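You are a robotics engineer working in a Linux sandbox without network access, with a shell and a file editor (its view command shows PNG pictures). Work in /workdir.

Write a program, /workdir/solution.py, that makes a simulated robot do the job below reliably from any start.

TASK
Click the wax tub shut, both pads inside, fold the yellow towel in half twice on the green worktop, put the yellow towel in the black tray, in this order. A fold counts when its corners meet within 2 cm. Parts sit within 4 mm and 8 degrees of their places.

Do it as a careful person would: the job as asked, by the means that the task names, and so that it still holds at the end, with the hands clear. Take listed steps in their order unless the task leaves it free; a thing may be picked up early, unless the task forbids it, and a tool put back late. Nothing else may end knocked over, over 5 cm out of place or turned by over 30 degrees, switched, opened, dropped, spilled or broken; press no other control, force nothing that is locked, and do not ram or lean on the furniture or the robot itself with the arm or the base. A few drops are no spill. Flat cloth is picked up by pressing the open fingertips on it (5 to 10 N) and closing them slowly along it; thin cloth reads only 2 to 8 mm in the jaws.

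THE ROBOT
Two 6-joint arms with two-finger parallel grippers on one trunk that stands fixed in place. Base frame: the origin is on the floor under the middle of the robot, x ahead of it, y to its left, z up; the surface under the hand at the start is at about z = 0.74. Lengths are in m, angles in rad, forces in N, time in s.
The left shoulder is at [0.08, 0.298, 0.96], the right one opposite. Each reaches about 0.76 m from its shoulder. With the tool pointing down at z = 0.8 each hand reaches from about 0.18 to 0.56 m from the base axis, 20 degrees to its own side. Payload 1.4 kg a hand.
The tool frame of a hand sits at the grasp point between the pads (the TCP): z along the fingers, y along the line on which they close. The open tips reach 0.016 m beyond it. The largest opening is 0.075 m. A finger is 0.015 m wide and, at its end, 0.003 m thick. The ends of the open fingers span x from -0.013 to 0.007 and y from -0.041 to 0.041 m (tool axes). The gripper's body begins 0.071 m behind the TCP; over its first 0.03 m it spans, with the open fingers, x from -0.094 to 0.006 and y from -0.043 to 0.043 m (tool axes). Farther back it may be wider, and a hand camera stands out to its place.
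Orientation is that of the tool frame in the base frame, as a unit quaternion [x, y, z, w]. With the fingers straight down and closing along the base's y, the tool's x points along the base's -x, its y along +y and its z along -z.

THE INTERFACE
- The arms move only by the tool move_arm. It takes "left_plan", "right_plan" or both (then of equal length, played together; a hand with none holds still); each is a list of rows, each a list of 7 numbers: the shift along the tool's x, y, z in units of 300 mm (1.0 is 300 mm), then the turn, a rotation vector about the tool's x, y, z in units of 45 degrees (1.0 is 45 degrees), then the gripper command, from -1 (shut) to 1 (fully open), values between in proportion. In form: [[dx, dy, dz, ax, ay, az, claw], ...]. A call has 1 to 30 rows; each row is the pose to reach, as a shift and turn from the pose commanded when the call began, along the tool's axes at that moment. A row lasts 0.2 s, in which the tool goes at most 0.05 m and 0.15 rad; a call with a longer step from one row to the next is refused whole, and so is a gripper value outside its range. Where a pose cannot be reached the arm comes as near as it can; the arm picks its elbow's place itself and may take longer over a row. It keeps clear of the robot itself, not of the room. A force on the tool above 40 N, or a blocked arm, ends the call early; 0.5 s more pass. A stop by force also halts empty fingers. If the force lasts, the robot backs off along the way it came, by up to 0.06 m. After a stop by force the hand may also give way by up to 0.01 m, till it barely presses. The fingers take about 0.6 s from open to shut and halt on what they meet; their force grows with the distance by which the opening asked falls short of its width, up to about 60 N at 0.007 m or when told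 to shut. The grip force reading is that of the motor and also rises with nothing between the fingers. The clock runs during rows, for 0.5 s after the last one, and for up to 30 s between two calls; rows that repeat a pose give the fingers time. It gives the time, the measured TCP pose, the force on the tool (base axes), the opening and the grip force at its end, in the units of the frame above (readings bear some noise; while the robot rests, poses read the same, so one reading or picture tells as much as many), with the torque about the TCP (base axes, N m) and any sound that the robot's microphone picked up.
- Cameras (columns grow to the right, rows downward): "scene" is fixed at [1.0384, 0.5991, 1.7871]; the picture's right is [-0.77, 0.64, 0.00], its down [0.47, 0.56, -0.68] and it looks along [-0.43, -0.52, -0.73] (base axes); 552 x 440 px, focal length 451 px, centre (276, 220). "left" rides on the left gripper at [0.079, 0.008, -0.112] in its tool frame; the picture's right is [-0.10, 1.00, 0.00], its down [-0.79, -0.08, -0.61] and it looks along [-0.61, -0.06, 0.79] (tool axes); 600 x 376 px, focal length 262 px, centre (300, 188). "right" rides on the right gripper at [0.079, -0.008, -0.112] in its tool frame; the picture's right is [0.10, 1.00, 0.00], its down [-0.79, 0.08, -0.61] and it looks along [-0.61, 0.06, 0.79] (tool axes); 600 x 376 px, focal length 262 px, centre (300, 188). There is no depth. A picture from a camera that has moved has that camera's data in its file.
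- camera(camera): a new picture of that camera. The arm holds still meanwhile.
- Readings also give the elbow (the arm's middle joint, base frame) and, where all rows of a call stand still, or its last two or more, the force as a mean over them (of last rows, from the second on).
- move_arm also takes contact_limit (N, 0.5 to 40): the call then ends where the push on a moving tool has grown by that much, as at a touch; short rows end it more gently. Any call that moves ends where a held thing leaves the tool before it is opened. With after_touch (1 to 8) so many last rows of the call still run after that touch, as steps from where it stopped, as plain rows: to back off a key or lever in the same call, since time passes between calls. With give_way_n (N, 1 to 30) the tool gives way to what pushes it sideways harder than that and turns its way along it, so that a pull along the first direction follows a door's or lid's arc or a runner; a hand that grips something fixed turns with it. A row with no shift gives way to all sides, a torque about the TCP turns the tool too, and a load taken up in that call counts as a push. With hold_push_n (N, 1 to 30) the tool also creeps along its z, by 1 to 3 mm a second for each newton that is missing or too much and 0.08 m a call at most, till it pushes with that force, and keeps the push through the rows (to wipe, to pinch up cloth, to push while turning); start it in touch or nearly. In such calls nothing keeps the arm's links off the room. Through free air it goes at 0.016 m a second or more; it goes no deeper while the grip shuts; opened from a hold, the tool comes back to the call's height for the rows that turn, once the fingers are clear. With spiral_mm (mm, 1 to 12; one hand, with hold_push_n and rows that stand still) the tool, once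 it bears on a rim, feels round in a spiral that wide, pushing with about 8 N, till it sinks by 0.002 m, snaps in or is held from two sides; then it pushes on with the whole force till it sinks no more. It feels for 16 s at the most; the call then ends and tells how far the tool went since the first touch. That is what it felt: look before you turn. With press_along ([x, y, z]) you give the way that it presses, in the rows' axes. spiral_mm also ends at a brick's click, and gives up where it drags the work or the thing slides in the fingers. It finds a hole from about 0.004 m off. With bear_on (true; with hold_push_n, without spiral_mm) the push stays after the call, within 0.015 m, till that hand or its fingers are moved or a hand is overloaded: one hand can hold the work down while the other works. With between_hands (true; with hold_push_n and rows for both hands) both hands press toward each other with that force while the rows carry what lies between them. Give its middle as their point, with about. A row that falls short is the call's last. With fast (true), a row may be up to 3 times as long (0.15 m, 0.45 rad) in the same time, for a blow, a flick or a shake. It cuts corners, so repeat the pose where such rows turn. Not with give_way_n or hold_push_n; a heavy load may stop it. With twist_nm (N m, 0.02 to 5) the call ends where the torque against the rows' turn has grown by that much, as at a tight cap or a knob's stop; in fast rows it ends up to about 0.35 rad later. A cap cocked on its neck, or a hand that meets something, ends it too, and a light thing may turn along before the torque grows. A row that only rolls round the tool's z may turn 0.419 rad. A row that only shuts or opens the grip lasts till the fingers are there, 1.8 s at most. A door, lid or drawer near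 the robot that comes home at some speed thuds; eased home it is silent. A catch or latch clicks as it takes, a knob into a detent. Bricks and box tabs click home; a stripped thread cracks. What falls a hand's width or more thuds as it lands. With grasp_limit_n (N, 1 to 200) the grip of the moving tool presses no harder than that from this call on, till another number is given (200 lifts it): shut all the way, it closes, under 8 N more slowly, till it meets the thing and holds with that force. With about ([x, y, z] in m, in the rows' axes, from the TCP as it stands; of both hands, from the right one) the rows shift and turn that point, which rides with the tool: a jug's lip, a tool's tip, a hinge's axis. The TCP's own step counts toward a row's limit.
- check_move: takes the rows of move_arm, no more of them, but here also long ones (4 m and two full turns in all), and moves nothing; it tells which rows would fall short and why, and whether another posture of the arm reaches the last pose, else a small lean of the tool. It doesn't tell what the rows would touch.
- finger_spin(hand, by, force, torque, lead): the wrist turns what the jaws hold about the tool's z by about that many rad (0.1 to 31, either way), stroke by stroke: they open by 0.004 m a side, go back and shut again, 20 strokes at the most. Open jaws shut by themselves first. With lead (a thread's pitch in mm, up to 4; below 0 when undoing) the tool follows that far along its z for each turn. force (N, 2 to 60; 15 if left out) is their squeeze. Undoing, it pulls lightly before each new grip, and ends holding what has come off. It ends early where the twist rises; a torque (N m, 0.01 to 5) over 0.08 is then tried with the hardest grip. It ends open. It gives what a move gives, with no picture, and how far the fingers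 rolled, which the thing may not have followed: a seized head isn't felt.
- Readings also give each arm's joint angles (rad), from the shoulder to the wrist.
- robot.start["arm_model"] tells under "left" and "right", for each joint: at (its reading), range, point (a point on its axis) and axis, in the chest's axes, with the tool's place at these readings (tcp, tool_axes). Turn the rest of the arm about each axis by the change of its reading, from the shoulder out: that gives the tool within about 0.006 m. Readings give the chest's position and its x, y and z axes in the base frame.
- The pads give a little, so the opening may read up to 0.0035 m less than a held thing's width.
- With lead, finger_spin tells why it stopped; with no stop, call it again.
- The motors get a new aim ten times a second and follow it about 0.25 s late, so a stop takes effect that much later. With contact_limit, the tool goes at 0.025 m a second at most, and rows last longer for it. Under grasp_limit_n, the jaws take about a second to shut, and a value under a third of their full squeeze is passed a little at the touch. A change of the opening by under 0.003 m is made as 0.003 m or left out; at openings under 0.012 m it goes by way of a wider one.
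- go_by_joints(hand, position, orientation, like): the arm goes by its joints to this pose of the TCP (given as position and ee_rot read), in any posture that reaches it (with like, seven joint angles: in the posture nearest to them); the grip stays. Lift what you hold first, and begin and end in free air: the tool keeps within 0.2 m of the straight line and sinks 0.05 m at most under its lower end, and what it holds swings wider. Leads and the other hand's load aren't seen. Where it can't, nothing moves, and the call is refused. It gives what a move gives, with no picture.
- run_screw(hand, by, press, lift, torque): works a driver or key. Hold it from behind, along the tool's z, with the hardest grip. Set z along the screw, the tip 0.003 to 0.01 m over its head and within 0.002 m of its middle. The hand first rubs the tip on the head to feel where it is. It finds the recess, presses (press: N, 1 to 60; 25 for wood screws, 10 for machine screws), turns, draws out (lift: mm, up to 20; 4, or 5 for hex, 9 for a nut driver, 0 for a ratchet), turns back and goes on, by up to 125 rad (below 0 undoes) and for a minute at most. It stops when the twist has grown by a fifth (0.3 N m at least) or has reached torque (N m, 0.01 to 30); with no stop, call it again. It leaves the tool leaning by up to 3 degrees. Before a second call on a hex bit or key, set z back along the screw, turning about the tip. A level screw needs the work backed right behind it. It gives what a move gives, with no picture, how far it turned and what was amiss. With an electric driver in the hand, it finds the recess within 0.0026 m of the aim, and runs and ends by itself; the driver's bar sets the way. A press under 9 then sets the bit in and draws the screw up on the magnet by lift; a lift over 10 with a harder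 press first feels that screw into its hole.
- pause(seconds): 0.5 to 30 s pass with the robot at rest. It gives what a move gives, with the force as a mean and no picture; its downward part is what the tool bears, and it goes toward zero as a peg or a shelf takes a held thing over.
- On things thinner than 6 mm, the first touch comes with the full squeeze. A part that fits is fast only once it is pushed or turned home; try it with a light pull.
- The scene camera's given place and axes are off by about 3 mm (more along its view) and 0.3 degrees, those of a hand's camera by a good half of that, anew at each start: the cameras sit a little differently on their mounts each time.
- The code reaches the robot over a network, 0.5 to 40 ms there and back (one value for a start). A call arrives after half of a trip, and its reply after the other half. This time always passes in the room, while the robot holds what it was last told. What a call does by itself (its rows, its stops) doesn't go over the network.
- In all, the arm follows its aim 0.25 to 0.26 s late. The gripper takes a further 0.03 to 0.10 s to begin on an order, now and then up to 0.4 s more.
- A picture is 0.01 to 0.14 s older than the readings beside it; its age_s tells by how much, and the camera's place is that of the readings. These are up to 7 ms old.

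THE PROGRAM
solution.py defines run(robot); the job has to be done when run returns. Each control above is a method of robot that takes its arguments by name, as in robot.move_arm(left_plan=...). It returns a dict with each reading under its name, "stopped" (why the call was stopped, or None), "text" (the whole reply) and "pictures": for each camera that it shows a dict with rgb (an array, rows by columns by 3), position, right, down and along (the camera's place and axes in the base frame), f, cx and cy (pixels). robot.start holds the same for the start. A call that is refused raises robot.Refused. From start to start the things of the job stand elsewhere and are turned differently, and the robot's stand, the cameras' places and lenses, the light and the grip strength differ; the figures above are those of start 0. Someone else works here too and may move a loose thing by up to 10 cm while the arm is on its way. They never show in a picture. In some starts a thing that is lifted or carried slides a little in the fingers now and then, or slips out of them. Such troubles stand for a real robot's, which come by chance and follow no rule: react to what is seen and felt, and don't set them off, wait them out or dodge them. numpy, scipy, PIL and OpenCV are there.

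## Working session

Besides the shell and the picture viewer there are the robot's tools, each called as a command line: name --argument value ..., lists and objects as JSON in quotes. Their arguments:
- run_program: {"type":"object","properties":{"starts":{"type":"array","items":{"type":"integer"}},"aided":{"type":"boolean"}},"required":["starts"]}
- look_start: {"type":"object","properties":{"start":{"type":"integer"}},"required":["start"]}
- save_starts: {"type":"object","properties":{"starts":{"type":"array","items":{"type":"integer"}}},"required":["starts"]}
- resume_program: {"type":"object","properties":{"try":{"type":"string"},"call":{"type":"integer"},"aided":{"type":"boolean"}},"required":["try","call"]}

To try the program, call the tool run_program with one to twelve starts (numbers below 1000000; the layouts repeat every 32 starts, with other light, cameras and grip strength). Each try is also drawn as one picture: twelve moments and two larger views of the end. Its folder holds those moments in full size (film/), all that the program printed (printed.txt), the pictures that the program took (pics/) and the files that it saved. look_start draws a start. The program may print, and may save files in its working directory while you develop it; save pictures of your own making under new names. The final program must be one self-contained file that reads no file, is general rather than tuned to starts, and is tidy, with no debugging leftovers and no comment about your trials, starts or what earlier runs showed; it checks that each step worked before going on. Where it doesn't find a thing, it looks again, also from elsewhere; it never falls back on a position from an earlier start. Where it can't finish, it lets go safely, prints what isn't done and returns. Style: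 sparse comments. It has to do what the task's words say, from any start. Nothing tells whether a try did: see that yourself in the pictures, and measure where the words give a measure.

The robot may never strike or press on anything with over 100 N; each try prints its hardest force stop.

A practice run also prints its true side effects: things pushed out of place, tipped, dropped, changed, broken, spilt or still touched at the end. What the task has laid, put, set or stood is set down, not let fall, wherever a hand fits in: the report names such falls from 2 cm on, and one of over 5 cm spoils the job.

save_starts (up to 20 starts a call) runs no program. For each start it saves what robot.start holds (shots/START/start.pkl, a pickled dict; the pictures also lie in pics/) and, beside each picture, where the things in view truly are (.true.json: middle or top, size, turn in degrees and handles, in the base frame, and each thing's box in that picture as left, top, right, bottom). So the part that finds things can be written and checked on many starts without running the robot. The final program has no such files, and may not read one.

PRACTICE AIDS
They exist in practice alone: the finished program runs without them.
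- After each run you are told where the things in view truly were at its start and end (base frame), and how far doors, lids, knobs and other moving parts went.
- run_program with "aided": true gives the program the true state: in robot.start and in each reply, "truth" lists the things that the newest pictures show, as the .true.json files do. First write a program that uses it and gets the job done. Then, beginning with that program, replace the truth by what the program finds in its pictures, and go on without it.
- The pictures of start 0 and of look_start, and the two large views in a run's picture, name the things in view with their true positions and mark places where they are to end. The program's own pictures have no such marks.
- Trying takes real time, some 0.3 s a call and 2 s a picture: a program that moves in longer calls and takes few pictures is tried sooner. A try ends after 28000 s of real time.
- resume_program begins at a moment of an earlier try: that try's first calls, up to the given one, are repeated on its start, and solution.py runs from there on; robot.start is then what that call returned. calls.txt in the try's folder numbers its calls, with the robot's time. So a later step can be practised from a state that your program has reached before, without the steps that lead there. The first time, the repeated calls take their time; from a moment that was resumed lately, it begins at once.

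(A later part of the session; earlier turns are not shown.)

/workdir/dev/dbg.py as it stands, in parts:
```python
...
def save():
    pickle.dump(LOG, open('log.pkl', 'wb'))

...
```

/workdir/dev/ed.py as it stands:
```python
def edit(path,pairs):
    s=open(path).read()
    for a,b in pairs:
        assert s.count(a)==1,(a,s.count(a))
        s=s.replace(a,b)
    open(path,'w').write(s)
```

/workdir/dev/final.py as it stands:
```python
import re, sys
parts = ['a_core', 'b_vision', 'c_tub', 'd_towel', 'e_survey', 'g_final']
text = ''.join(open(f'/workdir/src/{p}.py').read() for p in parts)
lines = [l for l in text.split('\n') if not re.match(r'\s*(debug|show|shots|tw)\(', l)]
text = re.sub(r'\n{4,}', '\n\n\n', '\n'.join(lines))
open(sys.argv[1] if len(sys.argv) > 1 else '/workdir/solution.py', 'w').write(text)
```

```bash
cd /workdir && sed -n 730,1035p solution.py; tail -48 solution.py
```

```text
def hand_points(opening):
    """A rough shell of the fingers, the gripper's body and the camera, from the fingertips in tool axes."""
    points = [(x, side * (opening / 2 + y), -0.076 * t)
              for t in np.linspace(0, 1, 8) for side in (-1, 1)
              for x, y in ((0.008 - 0.016 * t, 0.0), (-0.012 - 0.06 * t, 0.0), (-0.03 * t, 0.004 + 0.036 * t))]
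    points += [(x, y, -0.087) for x in (-0.096, -0.06, -0.03, 0.004) for y in (-0.06, -0.03, 0, 0.03, 0.06)]
    points += [(0.077 + x, y, -0.128 + z) for x in (-0.02, 0.02) for y in (-0.025, 0, 0.025) for z in (-0.02, 0.02)]
    return np.array(points)


def clearance(p, R, opening, things):
    """The least distance between the hand and round things, given as (kind, foot)."""
    points = p + hand_points(opening) @ R.T
    least = 1.0
    for kind, foot in things:
        radius, _, top = SHAPES[kind][0]
        across = np.linalg.norm(points[:, :2] - foot[:2], axis=1) - radius - 0.002
        least = min(least, np.maximum(across, points[:, 2] - foot[2] - top - 0.004).min())
    return least


def hides(view, tub, foot):
    """Whether a place is seen within the tub's outline, as its label and contents are."""
    u, v = view.pixel(foot + UP * 0.008).round().astype(int)
    mask = silhouette(view, "tub", tub)
    return 0 <= v < mask.shape[0] and 0 <= u < mask.shape[1] and bool(mask[v, u])


class Tub:
    """The left hand puts the pads into the tub and presses the lid on."""

    TILTS = np.radians([0, 5, -5, 10, -10, 15, -15, 20, -20, 25, -25, 30, 35, 40, 45, 48])

    def __init__(self, rig):
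        self.rig, self.arm = rig, rig.left
        self.things = []
        self.tilt = 0.0
        self.level = TABLE
        self.carried = None

    def others(self, foot):
        return [(kind, other) for kind, other in self.things if norm(other[:2] - foot[:2]) > 0.02]

    def known(self, kind):
        return [foot for name, foot in self.things if name == kind]

    def note(self, view, kinds=KINDS):
        """Updates the list of things by a view; what it should show but doesn't is struck off."""
        for kind in kinds:
            feet = find_round(view, kind)
            if kind != "tub":
                feet = [foot for foot in feet if not any(hides(view, tub, foot) for tub in self.known("tub"))]
            for foot in self.known(kind):
                gone = view.bare(silhouette(view, kind, foot)) > 0.6
                if not gone and all(norm(foot - new) > 0.035 for new in feet):
                    feet.append(foot)
            self.things = [item for item in self.things if item[0] != kind]
            self.things += [(kind, foot) for foot in feet[:2 if kind == "pad" else 1]]

    def look(self, arm=None):
        view = self.rig.look(arm)
        self.note(view, [kind for kind in KINDS[::-1] if not (self.carried and self.carried[0] == kind)])
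        return view

    def postures(self, p, tilts):
        """The orientations in which the hand gets to p and the air above it: upright, clear and unstretched ones first."""
        options, arm, others = [], self.arm, self.others(p)
        for turn in np.radians([0, 20, -20, 40, -40, 60, -60, 80, -80, 100, -100]):
            for tilt in tilts:
                R = facing(arm.bearing(p) + turn, tilt)
                room = min(clearance(p, R, OPEN, others), 0.015)
                if room > -0.004 and (p - 0.13 * R[:, 2])[0] > 0.23:
                    options.append((0.002 * abs(turn) + 0.0005 * norm(rotvec(arm.R.T @ R)) + 0.02 * abs(tilt) - room, False, tilt, R))
        while options:
            options.sort(key=lambda option: -option[0])
            cost, rated, tilt, R = options.pop()
            if not rated:
                bend = arm.bend(p, R)
                options += [(cost + 0.012 * max(0.95 - bend, 0), True, tilt, R)] if bend else []
            elif self.rig.allows(arm, [(at(p, max(CARRY, p[2] + 0.04)), R), (p, R)]):
                yield R, tilt

    def travel(self, p, R, **options):
        arm = self.arm
        high = max(CARRY, p[2])
        path = [(at(arm.p, high), arm.R)] if arm.p[2] < high - 0.015 else []
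        if norm(rotvec(arm.R.T @ R)) > 2.3:
            # The short way round might lead past the wrist's stop.
            midway = at(arm.p + p + 0.3 * (arm.base - p), 2 * high) / 2
            path.append((midway, facing(arm.bearing(midway), self.tilt)))
        return self.rig.move({arm: path + [(at(p, high), R)] + ([(p, R)] if p[2] < high else [])}, **options)

    def nearest(self, kind, p):
        """The nearest thing of a kind; if none is known, it is sought from several places."""
        for place in (None, (0.3, 0.3), (0.42, 0.15), (0.38, 0.48), (0.26, 0.1), (0.26, 0.5), (0.47, 0.3)):
            if self.known(kind):
                return min(self.known(kind), key=lambda foot: norm(foot[:2] - p[:2]))
            if place:
                self.travel(at(place, 0.95), facing(self.arm.bearing(place), 0.3 * (place[0] > 0.35)), hold=2)
                self.look(self.arm)
            self.look()
        raise Trouble(f"the {kind} can't be found")

    def hover(self, kind, foot, tilts):
        """Goes above a thing, following it if it is moved. Returns its foot, the hand's orientation and the view."""
        rig, arm = self.rig, self.arm
        for _ in range(8):
            R, self.tilt = next(self.postures(foot + UP * RIM * (kind == "tub"), tilts), (None, self.tilt))
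            if R is None:
                raise Again(f"the {kind} is out of reach")
            p = at(foot, CARRY)
            if self.carried:
                # The camera has to see past what is carried.
                beyond = p + np.cross(R[:, 1], UP) * np.clip(0.03 - 0.09 * self.tilt, 0, 0.04)
                p = next((q for q in (beyond, (p + beyond) / 2) if rig.allows(arm, [(q, R)])), p)
            self.travel(p, R, opening=arm.opening if self.carried else OPEN, hold=2)
            view = self.look(arm)
            if self.carried:
                self.held(view)
            now, share = fit_round(view, kind, foot, height=1e-4 if self.carried else 0.004, reach=14)
            if share > 0.25 and norm(now[:2] - foot[:2]) < 0.012:
                return now, R, view
            self.look()
            foot = at(self.nearest(kind, foot), foot[2])
        raise Again(f"the {kind} isn't where it was seen")

    def held(self, view):
        """Where the carried thing's foot lies; it may have slid in the jaws."""
        arm = self.arm
        kind, offset, frame = self.carried
        if abs(arm.width - 2 * SHAPES[kind][0][0]) < 0.005:
            for reach in (4, 14):
                foot, share = fit_round(view, kind, arm.p + arm.R @ offset, arm.R @ frame, 0.004, reach, close=True)
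                if share > 0.62:
                    self.carried = (kind, arm.R.T @ (foot - arm.p), frame)
                    return foot
        raise Again(f"the {kind} has slipped")

    def pick(self, kind, foot, tilts):
        """Feels for the worktop round a thing, rises a little and takes it."""
        rig, arm = self.rig, self.arm
        foot, R, _ = self.hover(kind, foot, tilts)
        # A tilted finger's lowest corner lies beside its middle.
        lowest = UP * 0.005 * abs(np.sin(self.tilt))
        for height, step, slack in ((0.036, 0.03, 0.02), (0.026, 0.004, 0.005)):
            if clearance(foot, R, OPEN, self.others(foot)) < -0.006:
                raise Again("something is in the way")
            rig.move({arm: [(foot + UP * height + lowest, R)]}, step=step)
            now, share = fit_round(self.look(arm), kind, foot, height=0.004, reach=12)
            if share < 0.3 or norm(now[:2] - foot[:2]) > slack:
                raise Again(f"the {kind} has moved")
            foot = now
        rig.move({arm: [(foot - UP * 0.004 + lowest, R)]}, step=0.008)
        floor = arm.p[2] - lowest[2]
        if floor > foot[2] + 0.012:
            raise Again("a finger has landed on something")
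        floor = min(floor, foot[2] + 0.007)
        grasp = at(foot, floor + GRIP_HEIGHT[kind]) + lowest * (kind == "lid")
        rig.move({arm: [(grasp, R)]}, step=0.004)
        rig.settle({arm: grasp}, across=0.002, height=0.0018)
        self.carried = (kind, arm.R.T @ (at(foot, foot[2]) - arm.p), arm.R.T)
        rig.grip([arm], 0.0, grasp_limit_n=SQUEEZE[kind])
        self.things = self.others(foot)
        rig.move({arm: [(arm.p + UP * 0.025, R)]}, step=0.012)
        self.held(rig.look(arm))

    def let_go(self, opening=OPEN):
        arm = self.arm
        self.rig.grip([arm], opening, rows=1)
        self.carried = None
        if arm.p[2] < CARRY:
            self.rig.move({arm: [(at(arm.p, max(CARRY, arm.p[2] + 0.03)), arm.R)]}, step=0.015)

    def set_down(self):
        """Puts what the hand still holds on a bare place that it can reach at any tilt."""
        rig, arm = self.rig, self.arm
        if not self.carried or arm.width < 0.01:
            return self.let_go()
        scene = self.look()
        green = scene.mask("green")
        ring = np.array([way(a) * r for a in np.arange(12) * np.pi / 6 for r in (0.015, 0.045)])
        places = [np.array([x, y, TABLE]) for x in np.arange(0.3, 0.53, 0.025) for y in np.arange(0.1, 0.56, 0.025)]
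        for place in sorted(places, key=lambda p: norm(p[:2] - (0.38, 0.33))):
            u, v = np.clip(scene.pixel(place + ring).round().astype(int), 0, np.array(green.shape[::-1]) - 1).T
            if green[v, u].all() and all(norm(place - foot) > 0.085 for _, foot in self.things):
                R = next(self.postures(place, [self.tilt]), (None,))[0]
                if R is not None:
                    self.travel(place + UP * 0.03, R)
                    rig.move({arm: [(place - UP * ((R @ self.carried[1])[2] + 0.002), R)]}, step=0.006)
                    self.things.append((self.carried[0], place))
                    return self.let_go()
        raise Trouble("there is no bare place to set a thing down")

    def fetch(self, kind):
        """Takes a thing at a tilt that also suits the tub; if there is none, it is moved to a better place first."""
        mouth = self.nearest("tub", self.arm.p) + UP * RIM
        foot = self.nearest(kind, mouth)
        tried = set()
        suiting = (np.abs(self.TILTS - self.tilt) < np.radians(16)) & (self.TILTS >= min(self.tilt, -0.1))
        for _, tilt in self.postures(foot, self.TILTS[suiting]):
            if tilt not in tried and any(self.postures(mouth, [tilt])):
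                return self.pick(kind, foot, [tilt])
            tried.add(tilt)
        self.pick(kind, foot, self.TILTS)
        raise Again(f"the {kind} needs another grip")

    def inspect(self):
        """Looks into the tub with the empty hand, and presses a cocked pad down. Returns the number of pads in it."""
        rig, arm = self.rig, self.arm
        for _ in range(3):
            tub, R, view = self.hover("tub", self.nearest("tub", arm.p), self.TILTS)
            tub, share = fit_round(view, "mouth", tub, height=0.004, reach=5)
            top, fit = filling(view, tub)
            self.level = tub[2]
            if share > 0.7 and fit > 0.85 and top < 0.068:
                return int(top > 0.03) + int(top > 0.053)
            rig.move({arm: [(tub + UP * (RIM + 0.025), R)]}, opening=0.0, hold=3)
            rig.move({arm: [(tub + UP * (RIM - 0.008), R)]}, step=0.006)
            self.let_go(0.0)
        raise Trouble("a pad is stuck in the tub's mouth")

    def enter(self, depth):
        """Lowers the carried thing onto the tub, to a depth below the rim. Returns how deep it has got."""
        rig, arm = self.rig, self.arm
        for _ in range(5):
            tub, R, view = self.hover("tub", at(self.nearest("tub", arm.p), self.level), [self.tilt])
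            mouth, share = fit_round(view, "mouth", tub, height=0.002, reach=6)
            mouth = mouth if share > 0.4 else tub
            tub = fit_round(view, "tub", mouth, reach=4)[0]
            mouth = mouth + UP * (RIM + 0.001)
            above = mouth + UP * 0.016 - R @ self.carried[1]
            rig.move({arm: [(above + UP * 0.008, R), (above, R)]}, step=0.012)
            view = rig.look(arm)
            self.held(view)
            now, share = fit_round(view, "tub", tub, reach=6)
            if share > 0.2 and norm(now - tub) < 0.004:
                mouth += now - tub
                break
            if view.bare(silhouette(view, "tub", tub)) < 0.03:
                break
            self.look(arm)
        else:
            raise Again("the tub keeps moving")
        rig.settle({arm: mouth + UP * 0.006 - arm.R @ self.carried[1]}, across=0.003, height=0.0025)
        for _ in range(2):
            # The shoulder alone does the lowering, on an arc that is aimed at the mouth.
            arc = arm.fk(arm.q)[2][:3, 1]
            gap = (arm.p + arm.R @ self.carried[1] - mouth)[2]
            rig.settle({arm: mouth + arc * gap / arc[2] - arm.R @ self.carried[1]}, across=0.0006, height=0.01, tries=4)
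        rig.creep({arm: arm.motor + np.eye(6)[1] * ((gap + 0.003) / -arc[2] + arm.lag(arm.q))})
        rig.settle({arm: mouth - UP * depth - arm.R @ self.carried[1]}, across=0.002, height=0.002, tries=3)
        return (mouth - self.held(rig.look(arm)))[2]

    def insert_pad(self):
        for _ in range(3):
            if self.enter(0.006) > 0.0015:
                return self.let_go(0.056)
        raise Again("the pad doesn't go in")

    def cap(self):
        """Seats the lid and presses harder and harder till it snaps."""
        rig, arm = self.rig, self.arm
        for _ in range(3):
            if self.enter(0.01) > 0.005:
                rig.heard = ""
                for force in (8, 14, 20, 26, 32):
                    rig.play({arm: [(rig.bearing_on(arm, -force * UP), 0.0)] * 2})
                    if "snap" in rig.heard or "click" in rig.heard:
                        rig.play({arm: [(arm.motor, 0.0)] * 2})
                        return self.let_go()
        raise Again("the lid doesn't snap on")

    def is_shut(self):
        view = self.rig.look(self.arm)
        tub = at(self.known("tub")[0], self.level)
        lid, share = fit_round(view, "lid", tub + UP * 0.052, height=0.004, reach=12, close=True)
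        return share > 0.6 and abs(lid[2] - tub[2] - 0.052) < 0.006

    def close(self, views):
        for view in views:
            if view.arm is not self.rig.right:
                self.note(view, KINDS[::-1])
        why = ""
        for _ in range(14):
            try:
                if self.inspect() < 2:
                    self.fetch("pad")
                    self.insert_pad()
                else:
                    self.fetch("lid")
                    self.cap()
                    if not self.is_shut():
                        raise Trouble("the lid doesn't sit on the tub")
                    return
            except Again as again:
                why = str(again)
                self.set_down()
                self.look()
        raise Trouble(why)


class Hold:
    """A hand's hold on an edge of the cloth; inward leads from that edge across the cloth."""

    def __init__(self, arm, edge, inward, yaw, bite, tilt=0.0):
            except Again as again:
                why = str(again)
                self.let_go()
        raise Trouble(why)


def survey(rig):
    """Views the worktop from several poses of each hand and calibrates the arms. Returns the views."""
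    for _ in range(2):
        scene = rig.look()
        corners = towel_corners(scene)
        if corners is None:
            corners, scene = rig.seek(towel_corners, "towel"), rig.look()
        views = [scene] + [rig.look(arm) for arm in rig.arms]
        for ahead, aside, z, turn in ((0.02, 0.0, 0.97, 0.4), (0.1, 0.03, 0.9, 1.4), (0.0, 0.03, 0.87, -0.1)):
            goals = {}
            for arm, corner in zip(rig.arms, corners):
                p, R = at(corner + [ahead, arm.side * aside, 0], z), facing(-arm.side * turn)
                p[0] = max(p[0], 0.28)
                while not arm.bend(p, R) and p[0] > 0.28:
                    p = p + 0.02 * unit(at(arm.base - p, 0))
                goals[arm] = [(p, R)]
            rig.move(goals, step=0.04, hold=2, opening=0.0)
            views += [rig.look(arm) for arm in rig.arms]
        counts = calibrate(rig, views, corners)
        if min(counts) >= 6:
            rig.park([rig.right])
            return views
        rig.park(rig.arms)
    raise Trouble("the cameras don't agree on where things lie")


def run(robot):
    rig = Rig(robot)
    tub, towel = Tub(rig), Towel(rig)
    steps = [("shutting the tub on both pads", lambda: tub.close(survey(rig))),
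             ("the first fold", lambda: towel.do(towel.first_fold)),
             ("the second fold", lambda: towel.do(towel.second_fold)),
             ("laying the towel in the tray", lambda: towel.do(towel.stow))]
    try:
        while steps:
            steps[0][1]()
            steps.pop(0)
    except (Trouble, Again, robot.Refused) as trouble:
        print(f"Not done: {', '.join(name for name, _ in steps)} ({trouble}).")
        for release in (tub.set_down if tub.carried else towel.let_go, lambda: rig.park(rig.arms, OPEN)):
            with suppress(Trouble, Again, robot.Refused):
                release()
```

```bash
cd /workdir && python3 - <<'E'
exec(open('dev/ed.py').read())
edit('dev/final.py',[("text = ''.join(open(f'/workdir/src/{p}.py').read() for p in parts)","text = '\\n\\n\\n'.join(open(f'/workdir/src/{p}.py').read().strip('\\n') for p in parts) + '\\n'")])
E
python3 dev/final.py && python3 -m py_compile solution.py && cp solution.py dev/final_v2.py && cp src/d_towel.py dev/d_towel_final_v2.py && grep -nE "debug|P\.get|truth|open\(|\btw\(|shots\(|show\(" solution.py; awk 'length>130{print FILENAME":"FNR": "length}' solution.py; grep -n -B3 "^def chroma\|^def hand_points\|^class Hold\|^def survey" solution.py; md5sum solution.py; cat dev/fr.py | head -30
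```

```text
solution.py:804: 134
solution.py:1282: 131
324-        raise Trouble(f"the {name} can't be found")
325-
326-
327:def chroma(rgb):
--
729-    return np.percentile(places, [1, 99], axis=0) if len(places) > 300 else np.full((2, 2), np.inf)
730-
731-
732:def hand_points(opening):
--
1030-        raise Trouble(why)
1031-
1032-
1033:class Hold:
--
1326-        raise Trouble(why)
1327-
1328-
1329:def survey(rig):
0a13a4ab26373fef0926136b04c70b4c  solution.py
exec(open('/workdir/dev/lib.py').read())
import json
from PIL import Image, ImageDraw
rows=[]
for a in sys.argv[1].split(','):
    d=glob.glob('/workdir/runs/%s*'%a)[0]
    fs=sorted(glob.glob(d+'/pics/*_scene.png'))[-int(sys.argv[2]):]
    ims=[];last=None
    for f in fs:
        j=json.load(open(f[:-3]+'json')); pic=dict(j,rgb=np.array(Image.open(f).convert('RGB')))
        v=View(pic); m=v.towel_mask(); vv,uu=np.nonzero(m); P_=v.place(np.c_[uu,vv],.755); c=np.median(P_,0)
        Y,X=np.meshgrid(np.arange(.135,-.135,-.001),np.arange(.135,-.135,-.001))
        uv=v.pixel(c+X[...,None]*[1,0,0]+Y[...,None]*[0,1,0]).astype(np.float32)
        im=Image.fromarray(cv2.remap(v.rgb,uv[...,0],uv[...,1],cv2.INTER_CUBIC).clip(0,255).astype(np.uint8)); ImageDraw.Draw(im).text((3,3),a+' '+f.split('/')[-1],fill=(255,255,255)); ims.append(np.array(im))
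    rows.append(np.hstack(ims))
Image.fromarray(np.vstack(rows)).save('/workdir/dev/v.png')
```

run_program --starts '[1012,1013,1014,1015,1016,1017,1018,1019,1020,1021,1022,1023]'

```text
start 1012: the program ran to its end; ended at 196 s after 174 calls; force stops 0; side effects: none; picture: runs/110_start1012/film.png
truly, at the start (base frame, m): wax tub middle [0.353, 0.288, 0.772], turned -43.0 degrees; wax pad middle [0.306, 0.179, 0.748], turned -144.0 degrees; wax pad middle [0.528, 0.341, 0.748], turned 2.0 degrees; tub lid middle [0.339, 0.379, 0.747], turned -93.0 degrees; yellow towel middle [0.458, -0.028, 0.744], its own corners [[0.264, 0.123, 0.744], [0.298, -0.219, 0.743], [0.653, -0.187, 0.745], [0.616, 0.166, 0.744]], 97% lying open; green worktop top [0.552, -0.05, 0.74], turned -90.0 degrees; black tray top [0.41, -0.4, 0.744], turned -90.0 degrees; red tray middle [0.31, 0.86, 0.753], turned -90.0 degrees
truly, at the end (base frame, m): wax tub middle [0.352, 0.287, 0.772], turned -43.0 degrees; tub lid middle [0.352, 0.287, 0.799], turned -131.0 degrees; yellow towel middle [0.411, -0.394, 0.756], its own corners [[0.486, -0.302, 0.752], [0.49, -0.3, 0.757], [0.493, -0.312, 0.764], [0.491, -0.301, 0.747]], 26% lying open; green worktop top [0.552, -0.05, 0.74], turned -90.0 degrees; black tray top [0.41, -0.4, 0.744], turned -90.0 degrees; black tray middle [0.41, -0.4, 0.76], turned -90.0 degrees

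start 1013: the program ran to its end; ended at 279 s after 239 calls; force stops 0; side effects: none; picture: runs/110_start1013/film.png
truly, at the start (base frame, m): wax tub middle [0.29, 0.226, 0.772], turned -106.0 degrees; wax pad middle [0.328, 0.371, 0.748], turned -167.0 degrees; wax pad middle [0.631, 0.326, 0.748], turned -173.0 degrees; tub lid middle [0.398, 0.267, 0.747], turned -28.0 degrees; yellow towel middle [0.456, -0.043, 0.744], its own corners [[0.256, 0.098, 0.744], [0.305, -0.241, 0.743], [0.659, -0.193, 0.745], [0.605, 0.159, 0.744]], 98% lying open; green worktop top [0.552, -0.05, 0.74], turned -90.0 degrees; black tray top [0.41, -0.4, 0.744], turned -90.0 degrees
truly, at the end (base frame, m): wax tub middle [0.289, 0.226, 0.772], turned -106.0 degrees; tub lid middle [0.289, 0.226, 0.799], turned -41.0 degrees; yellow towel middle [0.414, -0.413, 0.756], its own corners [[0.49, -0.318, 0.752], [0.485, -0.308, 0.754], [0.489, -0.322, 0.764], [0.49, -0.322, 0.747]], 26% lying open; green worktop top [0.552, -0.05, 0.74], turned -90.0 degrees; black tray top [0.41, -0.4, 0.744], turned -90.0 degrees; black tray middle [0.41, -0.4, 0.76], turned -90.0 degrees

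start 1014: the program ran to its end; ended at 227 s after 201 calls; force stops 0; side effects: none; picture: runs/110_start1014/film.png
truly, at the start (base frame, m): wax tub middle [0.308, 0.513, 0.772], turned -179.0 degrees; wax pad middle [0.348, 0.246, 0.748], turned 36.0 degrees; wax pad middle [0.491, 0.424, 0.748], turned 131.0 degrees; tub lid middle [0.335, 0.374, 0.747], turned -47.0 degrees; yellow towel middle [0.431, 0.003, 0.744], its own corners [[0.233, 0.148, 0.744], [0.276, -0.192, 0.743], [0.631, -0.151, 0.745], [0.584, 0.202, 0.744]], 98% lying open; green worktop top [0.502, 0.0, 0.74], turned -90.0 degrees; black tray top [0.36, -0.35, 0.744], turned -90.0 degrees
truly, at the end (base frame, m): wax tub middle [0.308, 0.514, 0.772], turned -179.0 degrees; tub lid middle [0.308, 0.514, 0.799], turned -21.0 degrees; yellow towel middle [0.365, -0.341, 0.756], its own corners [[0.446, -0.25, 0.752], [0.444, -0.245, 0.756], [0.441, -0.257, 0.767], [0.448, -0.253, 0.747]], 26% lying open; green worktop top [0.502, 0.0, 0.74], turned -90.0 degrees; black tray top [0.36, -0.35, 0.744], turned -90.0 degrees; black tray middle [0.36, -0.35, 0.76], turned -90.0 degrees

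start 1015: the program ran to its end; ended at 211 s after 184 calls; force stops 0; side effects: none; picture: runs/110_start1015/film.png
truly, at the start (base frame, m): wax tub middle [0.305, 0.27, 0.772], turned 70.0 degrees; wax pad middle [0.513, 0.287, 0.748], turned 16.0 degrees; wax pad middle [0.473, 0.436, 0.748], turned 115.0 degrees; tub lid middle [0.309, 0.426, 0.747], turned -157.0 degrees; yellow towel middle [0.521, 0.004, 0.744], its own corners [[0.313, 0.134, 0.744], [0.381, -0.202, 0.743], [0.731, -0.135, 0.745], [0.659, 0.214, 0.744]], 98% lying open; green worktop top [0.552, 0.0, 0.74], turned -90.0 degrees; black tray top [0.41, -0.35, 0.744], turned -90.0 degrees; black tray middle [0.41, -0.35, 0.76], turned -90.0 degrees
truly, at the end (base frame, m): wax tub middle [0.305, 0.27, 0.772], turned 70.0 degrees; tub lid middle [0.305, 0.27, 0.799], turned 169.0 degrees; yellow towel middle [0.412, -0.346, 0.756], its own corners [[0.486, -0.251, 0.752], [0.489, -0.25, 0.757], [0.494, -0.264, 0.765], [0.491, -0.253, 0.747]], 26% lying open; green worktop top [0.552, 0.0, 0.74], turned -90.0 degrees; black tray top [0.41, -0.35, 0.744], turned -90.0 degrees; black tray middle [0.41, -0.35, 0.76], turned -90.0 degrees

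start 1016: the program ran to its end; ended at 87 s after 96 calls; force stops 0; side effects: none; picture: runs/110_start1016/film.png
truly, at the start (base frame, m): wax tub middle [0.499, 0.211, 0.772], turned -107.0 degrees; wax pad middle [0.4, 0.306, 0.748], turned -57.0 degrees; wax pad middle [0.279, 0.285, 0.748], turned 52.0 degrees; tub lid middle [0.35, 0.464, 0.747], turned 10.0 degrees; yellow towel middle [0.448, -0.032, 0.744], its own corners [[0.251, 0.113, 0.744], [0.293, -0.227, 0.743], [0.647, -0.186, 0.745], [0.601, 0.167, 0.744]], 98% lying open; green worktop top [0.552, -0.05, 0.74], turned -90.0 degrees; black tray top [0.41, -0.4, 0.744], turned -90.0 degrees; red tray middle [0.31, 0.86, 0.753], turned -90.0 degrees
truly, at the end (base frame, m): wax tub middle [0.499, 0.211, 0.772], turned -107.0 degrees; wax pad middle [0.496, 0.213, 0.792], turned -132.0 degrees; wax pad middle [0.279, 0.285, 0.748], turned 52.0 degrees; tub lid middle [0.35, 0.464, 0.747], turned 10.0 degrees; yellow towel middle [0.448, -0.032, 0.744], its own corners [[0.251, 0.113, 0.744], [0.293, -0.227, 0.743], [0.647, -0.186, 0.745], [0.601, 0.167, 0.744]], 98% lying open; green worktop top [0.552, -0.05, 0.74], turned -90.0 degrees; black tray top [0.41, -0.4, 0.744], turned -90.0 degrees; black tray middle [0.41, -0.4, 0.76], turned -90.0 degrees
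Not done: shutting the tub on both pads, the first fold, the second fold, laying the towel in the tray (a pad is stuck in the tub's mouth).

start 1017: the program ran to its end; ended at 237 s after 207 calls; force stops 0; side effects: none; picture: runs/110_start1017/film.png
truly, at the start (base frame, m): wax tub middle [0.28, 0.436, 0.772], turned 178.0 degrees; wax pad middle [0.26, 0.353, 0.748], turned -156.0 degrees; wax pad middle [0.464, 0.279, 0.748], turned 74.0 degrees; tub lid middle [0.328, 0.258, 0.747], turned -83.0 degrees; yellow towel middle [0.516, -0.026, 0.744], its own corners [[0.319, 0.12, 0.744], [0.36, -0.22, 0.743], [0.715, -0.181, 0.745], [0.67, 0.172, 0.744]], 97% lying open; green worktop top [0.552, -0.05, 0.74], turned -90.0 degrees; black tray top [0.41, -0.4, 0.744], turned -90.0 degrees
truly, at the end (base frame, m): wax tub middle [0.259, 0.509, 0.772], turned 177.0 degrees; tub lid middle [0.259, 0.509, 0.799], turned -29.0 degrees; yellow towel middle [0.416, -0.389, 0.756], its own corners [[0.499, -0.297, 0.752], [0.495, -0.293, 0.756], [0.496, -0.305, 0.764], [0.5, -0.3, 0.747]], 26% lying open; green worktop top [0.552, -0.05, 0.74], turned -90.0 degrees; black tray top [0.41, -0.4, 0.744], turned -90.0 degrees; black tray middle [0.41, -0.4, 0.76], turned -90.0 degrees

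start 1018: the program ran to its end; ended at 116 s after 106 calls; force stops 0; side effects: none; picture: runs/110_start1018/film.png
truly, at the start (base frame, m): wax tub middle [0.566, 0.531, 0.772], turned 18.0 degrees; wax pad middle [0.428, 0.481, 0.748], turned -167.0 degrees; wax pad middle [0.462, 0.326, 0.748], turned 41.0 degrees; tub lid middle [0.33, 0.576, 0.747], turned -132.0 degrees; yellow towel middle [0.452, 0.058, 0.744], its own corners [[0.254, 0.202, 0.744], [0.298, -0.138, 0.743], [0.652, -0.095, 0.745], [0.604, 0.258, 0.744]], 98% lying open; green worktop top [0.552, 0.05, 0.74], turned -90.0 degrees; black tray top [0.41, -0.3, 0.744], turned -90.0 degrees; black tray middle [0.41, -0.3, 0.76], turned -90.0 degrees
truly, at the end (base frame, m): wax tub middle [0.57, 0.528, 0.772], turned 20.0 degrees; wax pad middle [0.569, 0.527, 0.793], turned 59.0 degrees; tub lid middle [0.575, 0.53, 0.807], turned -152.0 degrees; yellow towel middle [0.452, 0.058, 0.744], its own corners [[0.254, 0.202, 0.744], [0.298, -0.138, 0.743], [0.652, -0.095, 0.745], [0.604, 0.258, 0.744]], 98% lying open; green worktop top [0.552, 0.05, 0.74], turned -90.0 degrees; black tray top [0.41, -0.3, 0.744], turned -90.0 degrees; black tray middle [0.41, -0.3, 0.76], turned -90.0 degrees
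Not done: shutting the tub on both pads, the first fold, the second fold, laying the towel in the tray (a place is out of reach).

start 1019: the program ran to its end; ended at 235 s after 197 calls; force stops 0; side effects: none; picture: runs/110_start1019/film.png
truly, at the start (base frame, m): wax tub middle [0.435, 0.223, 0.772], turned -26.0 degrees; wax pad middle [0.321, 0.062, 0.748], turned -19.0 degrees; wax pad middle [0.578, 0.117, 0.748], turned -74.0 degrees; tub lid middle [0.398, 0.321, 0.747], turned 70.0 degrees; yellow towel middle [0.509, -0.138, 0.744], its own corners [[0.297, -0.015, 0.744], [0.376, -0.349, 0.743], [0.724, -0.269, 0.745], [0.639, 0.076, 0.744]], 98% lying open; green worktop top [0.552, -0.15, 0.74], turned -90.0 degrees; black tray top [0.41, -0.5, 0.744], turned -90.0 degrees; red tray middle [0.31, 0.76, 0.753], turned -90.0 degrees
truly, at the end (base frame, m): wax tub middle [0.434, 0.223, 0.772], turned -25.0 degrees; tub lid middle [0.434, 0.223, 0.799], turned 35.0 degrees; yellow towel middle [0.416, -0.5, 0.756], its own corners [[0.496, -0.409, 0.753], [0.493, -0.405, 0.757], [0.499, -0.418, 0.765], [0.496, -0.409, 0.747]], 26% lying open; green worktop top [0.552, -0.15, 0.74], turned -90.0 degrees; black tray top [0.41, -0.5, 0.744], turned -90.0 degrees; black tray middle [0.41, -0.5, 0.76], turned -90.0 degrees

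start 1020: the program ran to its end; ended at 143 s after 146 calls; force stops 0; side effects: none; picture: runs/110_start1020/film.png
truly, at the start (base frame, m): wax tub middle [0.417, 0.42, 0.772], turned 35.0 degrees; wax pad middle [0.484, 0.191, 0.748], turned 110.0 degrees; wax pad middle [0.418, 0.279, 0.748], turned -163.0 degrees; tub lid middle [0.345, 0.186, 0.747], turned -46.0 degrees; yellow towel middle [0.435, -0.071, 0.744], its own corners [[0.223, 0.053, 0.744], [0.301, -0.281, 0.743], [0.649, -0.204, 0.745], [0.566, 0.142, 0.744]], 98% lying open; green worktop top [0.552, -0.1, 0.74], turned -90.0 degrees; black tray top [0.41, -0.45, 0.744], turned -90.0 degrees; red tray middle [0.31, 0.81, 0.753], turned -90.0 degrees
truly, at the end (base frame, m): wax tub middle [0.364, 0.325, 0.772], turned 21.0 degrees; tub lid middle [0.364, 0.325, 0.799], turned -20.0 degrees; yellow towel middle [0.435, -0.071, 0.744], its own corners [[0.223, 0.053, 0.744], [0.301, -0.281, 0.743], [0.649, -0.204, 0.745], [0.566, 0.142, 0.744]], 98% lying open; green worktop top [0.552, -0.1, 0.74], turned -90.0 degrees; black tray top [0.41, -0.45, 0.744], turned -90.0 degrees; black tray middle [0.41, -0.45, 0.76], turned -90.0 degrees
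Not done: shutting the tub on both pads, the first fold, the second fold, laying the towel in the tray (a pad is stuck in the tub's mouth).

start 1021: the program ran to its end; ended at 217 s after 199 calls; force stops 0; side effects: none; picture: runs/110_start1021/film.png
truly, at the start (base frame, m): wax tub middle [0.272, 0.275, 0.772], turned 92.0 degrees; wax pad middle [0.361, 0.343, 0.748], turned -69.0 degrees; wax pad middle [0.405, 0.44, 0.748], turned 161.0 degrees; tub lid middle [0.303, 0.457, 0.747], turned -2.0 degrees; yellow towel middle [0.467, 0.083, 0.744], its own corners [[0.27, 0.229, 0.744], [0.311, -0.111, 0.743], [0.666, -0.072, 0.745], [0.621, 0.281, 0.744]], 98% lying open; green worktop top [0.502, 0.05, 0.74], turned -90.0 degrees; black tray top [0.36, -0.3, 0.744], turned -90.0 degrees; black tray middle [0.36, -0.3, 0.76], turned -90.0 degrees
truly, at the end (base frame, m): wax tub middle [0.27, 0.276, 0.772], turned 91.0 degrees; tub lid middle [0.27, 0.276, 0.799], turned -41.0 degrees; yellow towel middle [0.367, -0.291, 0.756], its own corners [[0.445, -0.198, 0.752], [0.444, -0.191, 0.757], [0.441, -0.203, 0.766], [0.447, -0.203, 0.747]], 26% lying open; green worktop top [0.502, 0.05, 0.74], turned -90.0 degrees; black tray top [0.36, -0.3, 0.744], turned -90.0 degrees; black tray middle [0.36, -0.3, 0.76], turned -90.0 degrees

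start 1022: the program ran to its end; ended at 40 s after 38 calls; force stops 0; side effects: none; picture: runs/110_start1022/film.png
truly, at the start (base frame, m): wax tub middle [0.39, 0.443, 0.772], turned 144.0 degrees; wax pad middle [0.443, 0.243, 0.748], turned -154.0 degrees; wax pad middle [0.509, 0.465, 0.748], turned -168.0 degrees; tub lid middle [0.354, 0.268, 0.747], turned 89.0 degrees; yellow towel middle [0.463, 0.004, 0.744], its own corners [[0.264, 0.147, 0.744], [0.31, -0.193, 0.743], [0.664, -0.148, 0.745], [0.614, 0.204, 0.744]], 98% lying open; green worktop top [0.552, 0.0, 0.74], turned -90.0 degrees; black tray top [0.41, -0.35, 0.744], turned -90.0 degrees; black tray middle [0.41, -0.35, 0.76], turned -90.0 degrees
truly, at the end (base frame, m): wax tub middle [0.39, 0.443, 0.772], turned 144.0 degrees; wax pad middle [0.443, 0.243, 0.748], turned -154.0 degrees; wax pad middle [0.507, 0.462, 0.748], turned -168.0 degrees; tub lid middle [0.354, 0.268, 0.747], turned 89.0 degrees; yellow towel middle [0.463, 0.004, 0.744], its own corners [[0.264, 0.147, 0.744], [0.31, -0.193, 0.743], [0.664, -0.148, 0.745], [0.614, 0.204, 0.744]], 98% lying open; green worktop top [0.552, 0.0, 0.74], turned -90.0 degrees; black tray top [0.41, -0.35, 0.744], turned -90.0 degrees; black tray middle [0.41, -0.35, 0.76], turned -90.0 degrees
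Not done: shutting the tub on both pads, the first fold, the second fold, laying the towel in the tray (a place is out of reach).

start 1023: the program ran to its end; ended at 209 s after 181 calls; force stops 0; side effects: none; picture: runs/110_start1023/film.png
truly, at the start (base frame, m): wax tub middle [0.368, 0.226, 0.772], turned -10.0 degrees; wax pad middle [0.62, 0.329, 0.748], turned -20.0 degrees; wax pad middle [0.516, 0.229, 0.748], turned 91.0 degrees; tub lid middle [0.566, 0.424, 0.747], turned 30.0 degrees; yellow towel middle [0.558, -0.002, 0.744], its own corners [[0.361, 0.144, 0.744], [0.402, -0.197, 0.743], [0.757, -0.156, 0.745], [0.711, 0.196, 0.744]], 98% lying open; green worktop top [0.652, -0.05, 0.74], turned -90.0 degrees; black tray top [0.51, -0.4, 0.744], turned -90.0 degrees; black tray middle [0.51, -0.4, 0.76], turned -90.0 degrees
truly, at the end (base frame, m): wax tub middle [0.368, 0.226, 0.772], turned -10.0 degrees; tub lid middle [0.368, 0.226, 0.799], turned 3.0 degrees; yellow towel middle [0.516, -0.392, 0.757], its own corners [[0.59, -0.303, 0.753], [0.595, -0.296, 0.753], [0.595, -0.308, 0.766], [0.595, -0.296, 0.747]], 26% lying open; green worktop top [0.652, -0.05, 0.74], turned -90.0 degrees; black tray top [0.51, -0.4, 0.744], turned -90.0 degrees; black tray middle [0.51, -0.4, 0.76], turned -90.0 degrees
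```

```bash
cd /workdir && ls runs/110_start1016 runs/110_start1016/pics | head -80; cut -c1-220 runs/110_start1016/calls.txt | tail -50
```

```text
runs/110_start1016:
calls.txt
film
film.png
pics
printed.txt
solution.py

runs/110_start1016/pics:
000_left.json
000_left.png
000_right.json
000_right.png
000_scene.json
000_scene.png
001_scene.json
001_scene.png
002_left.json
002_left.png
003_right.json
003_right.png
005_left.json
005_left.png
006_right.json
006_right.png
009_left.json
009_left.png
010_right.json
010_right.png
012_left.json
012_left.png
013_right.json
013_right.png
017_left.json
017_left.png
019_left.json
019_left.png
022_left.json
022_left.png
024_left.json
024_left.png
031_left.json
031_left.png
034_left.json
034_left.png
035_scene.json
035_scene.png
037_left.json
037_left.png
039_left.json
039_left.png
040_left.json
040_left.png
042_left.json
042_left.png
043_scene.json
043_scene.png
045_left.json
045_left.png
047_left.json
047_left.png
048_left.json
048_left.png
050_left.json
050_left.png
051_scene.json
051_scene.png
053_left.json
053_left.png
054_scene.json
054_scene.png
056_left.json
056_left.png
057_scene.json
057_scene.png
059_left.json
059_left.png
060_scene.json
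060_scene.png
062_left.json
47 43.2 s move_arm
48 43.3 s camera
49 43.4 s camera
50 44.7 s move_arm
51 44.8 s camera
52 44.9 s camera
53 46.6 s move_arm
54 46.7 s camera
55 46.8 s camera
56 47.9 s move_arm
57 48.0 s camera
58 48.1 s camera
59 49.4 s move_arm
60 49.4 s camera
61 49.5 s camera
62 50.7 s move_arm
63 50.7 s camera
64 52.6 s move_arm
65 52.6 s camera
66 54.0 s move_arm
67 55.1 s move_arm
68 56.1 s move_arm
69 57.0 s move_arm
70 58.0 s move_arm
71 58.9 s move_arm
72 59.8 s move_arm
73 61.0 s move_arm
74 61.9 s move_arm
75 62.0 s camera
76 62.9 s move_arm
77 64.3 s move_arm
78 65.4 s move_arm
79 65.5 s camera
80 67.0 s move_arm
81 69.2 s move_arm
82 70.1 s move_arm
83 71.4 s move_arm
84 72.6 s move_arm
85 72.7 s camera
86 74.1 s move_arm
87 75.8 s move_arm
88 76.9 s move_arm
89 78.2 s move_arm
90 79.4 s move_arm
91 79.4 s camera
92 80.8 s move_arm
93 82.7 s move_arm
94 83.6 s move_arm
95 85.0 s move_arm
96 87.3 s move_arm
```

View /workdir/runs/110_start1016/film.png

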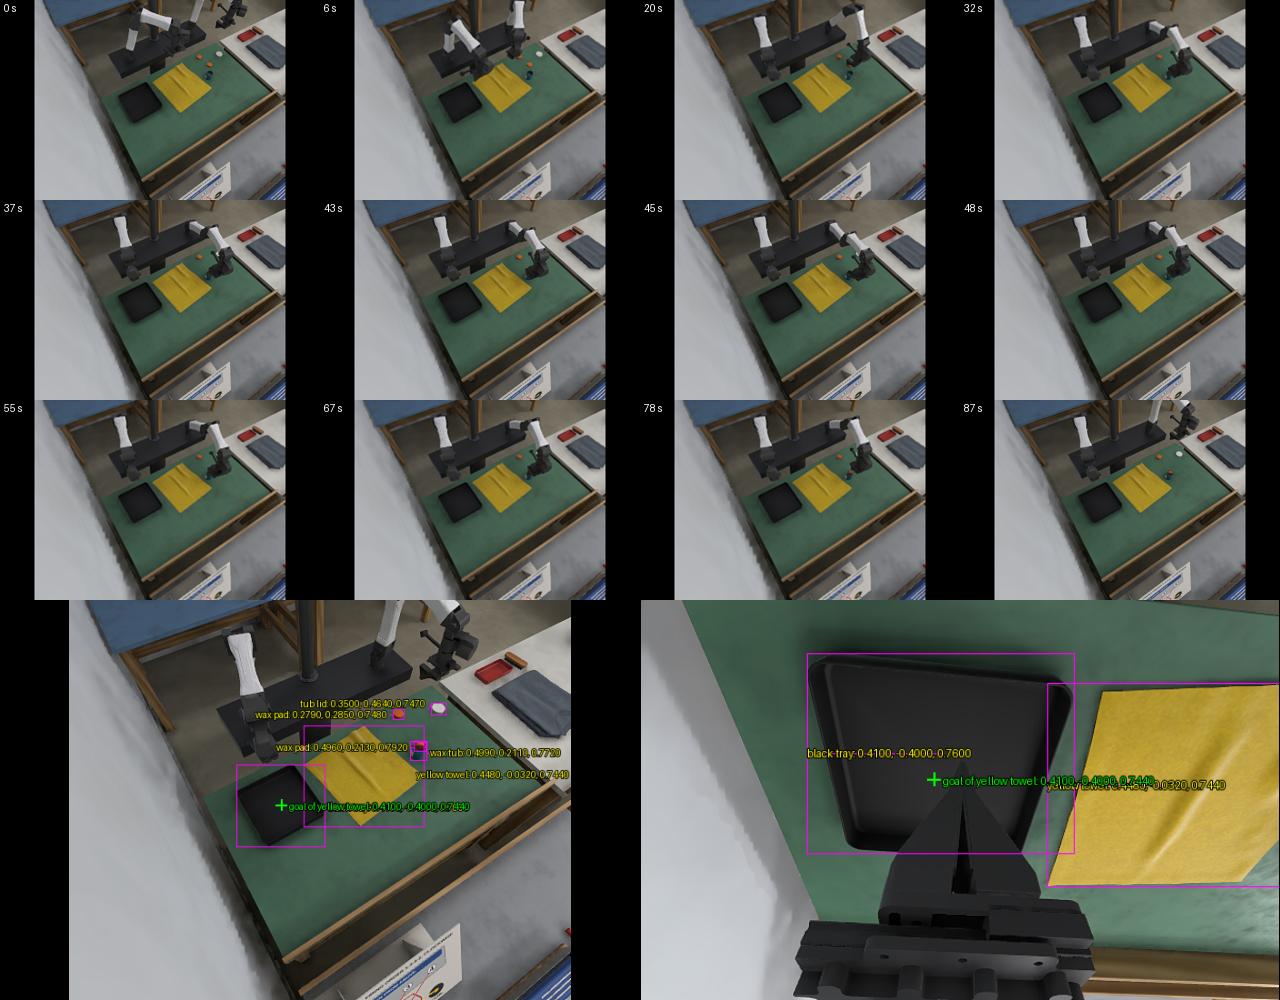

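```bash
cd /workdir && cat > dev/hp.py <<'E'
import sys,glob
from PIL import Image, ImageDraw
d=glob.glob('/workdir/runs/%s*'%sys.argv[1])[0]
lo,hi=int(sys.argv[2]),int(sys.argv[3])
fs=[f for f in sorted(glob.glob(d+'/pics/*_left.png')) if lo<=int(f.split('/')[-1][:3])<=hi]
box=eval(sys.argv[4]) if len(sys.argv)>4 else (150,40,450,300)
w,h=box[2]-box[0],box[3]-box[1]; n=max(1,1500//w)
im=Image.new('RGB',(w*min(n,len(fs)),h*((len(fs)+n-1)//n)))
for i,f in enumerate(fs):
    t=Image.open(f).convert('RGB').crop(box); ImageDraw.Draw(t).text((3,3),f.split('/')[-1],fill=(255,255,0)); im.paste(t,(w*(i%n),h*(i//n)))
im.save('/workdir/dev/v.png'); print(len(fs))
E
python3 dev/hp.py 110_start1016 17 96; ls dev; cat dev/dbg.py
```

```text
24
a1.py
a2.py
a3.py
a4.py
a5.py
a6.py
a7.pkl
a7.py
a8.py
a9.py
base0.py
c.sh
c0.py
comb.py
cr.py
cre.pkl
cre.py
cre2.py
cz.py
d2.py
d3.py
d_towel_before.py
d_towel_final_v1.py
d_towel_final_v2.py
d_towel_hooks.py
d_towel_v1.py
d_towel_v2.py
d_towel_v3.py
dbg.py
dv.py
e1.py
e2.py
e3.py
e4.py
e5.py
e6.py
e7.py
e8.py
e9.py
ed.py
ey.py
f1.py
f1s.py
f1t.py
f2.npy
f2.pkl
f2.py
f2s.py
f2t.py
f3.py
f4.py
f5.py
f6.py
f7.py
final.py
final_v1.py
final_v2.py
fr.py
g.sh
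g1.py
h1.py
h2.py
h3.py
h4.py
hp.py
kin.py
l2.py
lib.py
lidstat.py
mc.py
mc2.py
old_core.py
old_vision.py
ov.py
ov2.py
ov3.py
pic.py
queue.txt
r2.py
r3.py
rect.py
rect0.py
rect1.py
rect2.py
rep.py
rs.py
rs2.py
s2.py
sd.py
sg.py
sheet.py
sheet0.png
sheet1.png
skew.py
skew2.py
skew3.py
st.py
sx.py
t1.py
t10.py
t11.py
t12.py
t13.py
t2.py
t3.py
t4.py
t5.py
t6.py
t7.py
t8.py
t9.py
tags.py
tags1.py
tm.py
tr.npy
tr.py
tray2.py
trayeval.py
trayset.pkl
trayset.py
tubm.py
two.py
v.png
v2.png
variants.txt
vis0.py
wb.py
x_crease.py
x_smooth.py
x_stow.py
x_two.py


import pickle, time
np.set_printoptions(precision=4, suppress=True, linewidth=200)
LOG = []
RIG = []
def mm(v): return np.round(np.asarray(v) * 1000, 1)
def debug(*a):
    with open('debug.txt', 'a') as f: print('%6.1f' % (RIG[0].reply['clock'] if RIG else 0), *a, file=f)
_take, _look, _play = Rig.take, Rig.look, Rig.play
def take(self, reply):
    RIG[:] = [self]
    _take(self, reply)
    self.truth = reply.get('truth')
    LOG.append(('move', {k: v for k, v in reply.items() if k != 'pictures'}))
    if reply['stopped']: debug('STOP', reply['stopped'])
    extra = [l for l in reply['text'].split('\n') if not l.startswith(('left_', 'right_', 'clock', 'chest', 'left joints', 'right joints', 'stopped', 'stops so far'))]
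    if extra: debug('TEXT', extra)
def play(self, plans, **o):
    q0 = {a.name: a.motor for a in plans}
    r = _play(self, plans, **o)
    LOG.append(('play', {a.name: dict(q0=q0[a.name], cmd=np.array([x[0] for x in p]), q=a.motor, force=a.force) for a, p in plans.items()}, r))
    return r
def look(self, arm=None):
    name = arm.name if arm else 'scene'
    r = self.robot.camera(camera=name)
    self.truth = r.get('truth')
    v = View(r['pictures'][name], arm, self.scene_fix)
    LOG.append(('pic', name, r['pictures'][name], dict(p=v.p, R=v.R, hand=arm and (arm.p, arm.R, arm.width), fix=[(a.offsets, a.shift) for a in self.arms], scene_fix=self.scene_fix), r.get('truth'), self.reply['clock']))
    return v
Rig.take, Rig.look, Rig.play = take, look, play
def truth(rig, name):
    return [t for t in getattr(rig, 'truth', None) or [] if t['name'] == name]
def true_foot(rig, kind, near):
    T = truth(rig, {'pad': 'wax pad', 'tub': 'wax tub', 'lid': 'tub lid'}[kind])
    if not T: return ''
    t = min(T, key=lambda t: norm(np.array(t['centre']) - near))
    return 'TRUE %s tilt %s' % (mm([*t['centre'][:2], t['foot_top_z'][0]]), t['tilt'])
def show(rig, tag='', arms=None):
    s = tag
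    for a in arms or rig.arms[:1]:
        s += ' | %s tip %s F %s w %.1f g %.0f' % (a.name[0], mm(a.p), a.force.round(1), a.width * 1000, rig.reply[a.name + '_grip_force'])
    debug(s)
def tw(rig, tag=''):
    t = truth(rig, 'yellow towel')
    if t:
        C = np.array(t[0]['own_corners']); debug('   TOWEL', tag, (C * 1000).round().astype(int).tolist(), t[0]['top_z'], t[0]['lies_open']); return C
def save():
    pickle.dump(LOG, open('log.pkl', 'wb'))

LAYOUTS = [[0.304, 0.104, 0.693, -0.206], [0.344, 0.162, 0.754, -0.119], [0.322, 0.102, 0.712, -0.206], [0.281, -0.003, 0.699, -0.273], [0.281, 0.003, 0.673, -0.303], [0.25, 0.155, 0.652, -0.137], [0.381, 0.1, 0.781, -0.196], [0.272, 0.014, 0.674, -0.278], [0.32, 0.005, 0.708, -0.306], [0.3, 0.155, 0.704, -0.135], [0.315, 0.097, 0.684, -0.236], [0.306, 0.124, 0.7, -0.179], [0.289, 0.209, 0.671, -0.109], [0.38, 0.248, 0.725, -0.111], [0.256, 0.057, 0.663, -0.228], [0.287, -0.008, 0.699, -0.286], [0.258, 0.206, 0.635, -0.119], [0.351, 0.201, 0.728, -0.124], [0.271, 0.052, 0.661, -0.257], [0.394, 0.059, 0.796, -0.234], [0.264, 0.123, 0.653, -0.187], [0.256, 0.098, 0.659, -0.193], [0.233, 0.148, 0.631, -0.151], [0.313, 0.134, 0.731, -0.135], [0.25, 0.113, 0.647, -0.186], [0.319, 0.12, 0.715, -0.181], [0.254, 0.202, 0.652, -0.095], [0.297, -0.015, 0.724, -0.269], [0.223, 0.053, 0.649, -0.204], [0.27, 0.229, 0.666, -0.072], [0.264, 0.147, 0.664, -0.148], [0.361, 0.144, 0.757, -0.157]]
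def which(robot):
    C = towel_corners(View(robot.start['pictures']['scene']))
    return int(np.argmin(np.linalg.norm(np.array(LAYOUTS) - np.r_[C[0, :2], C[2, :2]], axis=1)))
class Counted:
    def __init__(self, robot, n=0): self.r, self.n, self.start, self.Refused = robot, n, robot.start, robot.Refused
    def __getattr__(self, name):
        def call(**k):
            self.n += name != 'check_move'
            return getattr(self.r, name)(**k)
        return call
def mark(rig, name, **state):
    robot, rig.robot = rig.robot, None
    pickle.dump(dict(n=robot.n, rig={k: v for k, v in rig.__dict__.items() if k not in ('left', 'right', 'arms')}, arms=[a.__dict__ for a in rig.arms], state=state), open('state_%s.pkl' % name, 'wb'))
    rig.robot = robot
    debug('MARK', name, robot.n)
def restore(robot, path):
    S = pickle.load(open(path, 'rb'))
    rig = Rig.__new__(Rig); rig.__dict__.update(S['rig'])
    rig.arms = rig.left, rig.right = Arm.__new__(Arm), Arm.__new__(Arm)
    for a, d in zip(rig.arms, S['arms']): a.__dict__.update(d)
    rig.robot = Counted(robot, S['n']); RIG[:] = [rig]
    return rig, S['state']
def shots(rig, tag, arms=None, scene=True):
    show(rig, tag, arms or rig.arms)
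    for a in arms or rig.arms: rig.look(a)
    if scene: rig.look()
    return tw(rig, tag)
P = {}
def variant(robot=None, key=None):
    D = eval(open('/workdir/dev/variants.txt').read())
    v = dict(D.get('all', {}), **D.get(which(robot) if key is None else key, {}))
    debug('VARIANT', v)
    return v
def restore_any(robot):
    import glob
    for path in sorted(glob.glob('/workdir/runs/*/state_*.pkl'))[::-1]:
        r = pickle.load(open(path, 'rb'))['rig']['reply']
        if abs(r['clock'] - robot.start['clock']) < 0.35 and norm(np.array(r['right_position']) - robot.start['right_position']) < 0.002:
            rig, state = restore(robot, path)
            debug('RESTORED', path)
            return rig, path
    raise RuntimeError('no state')
```

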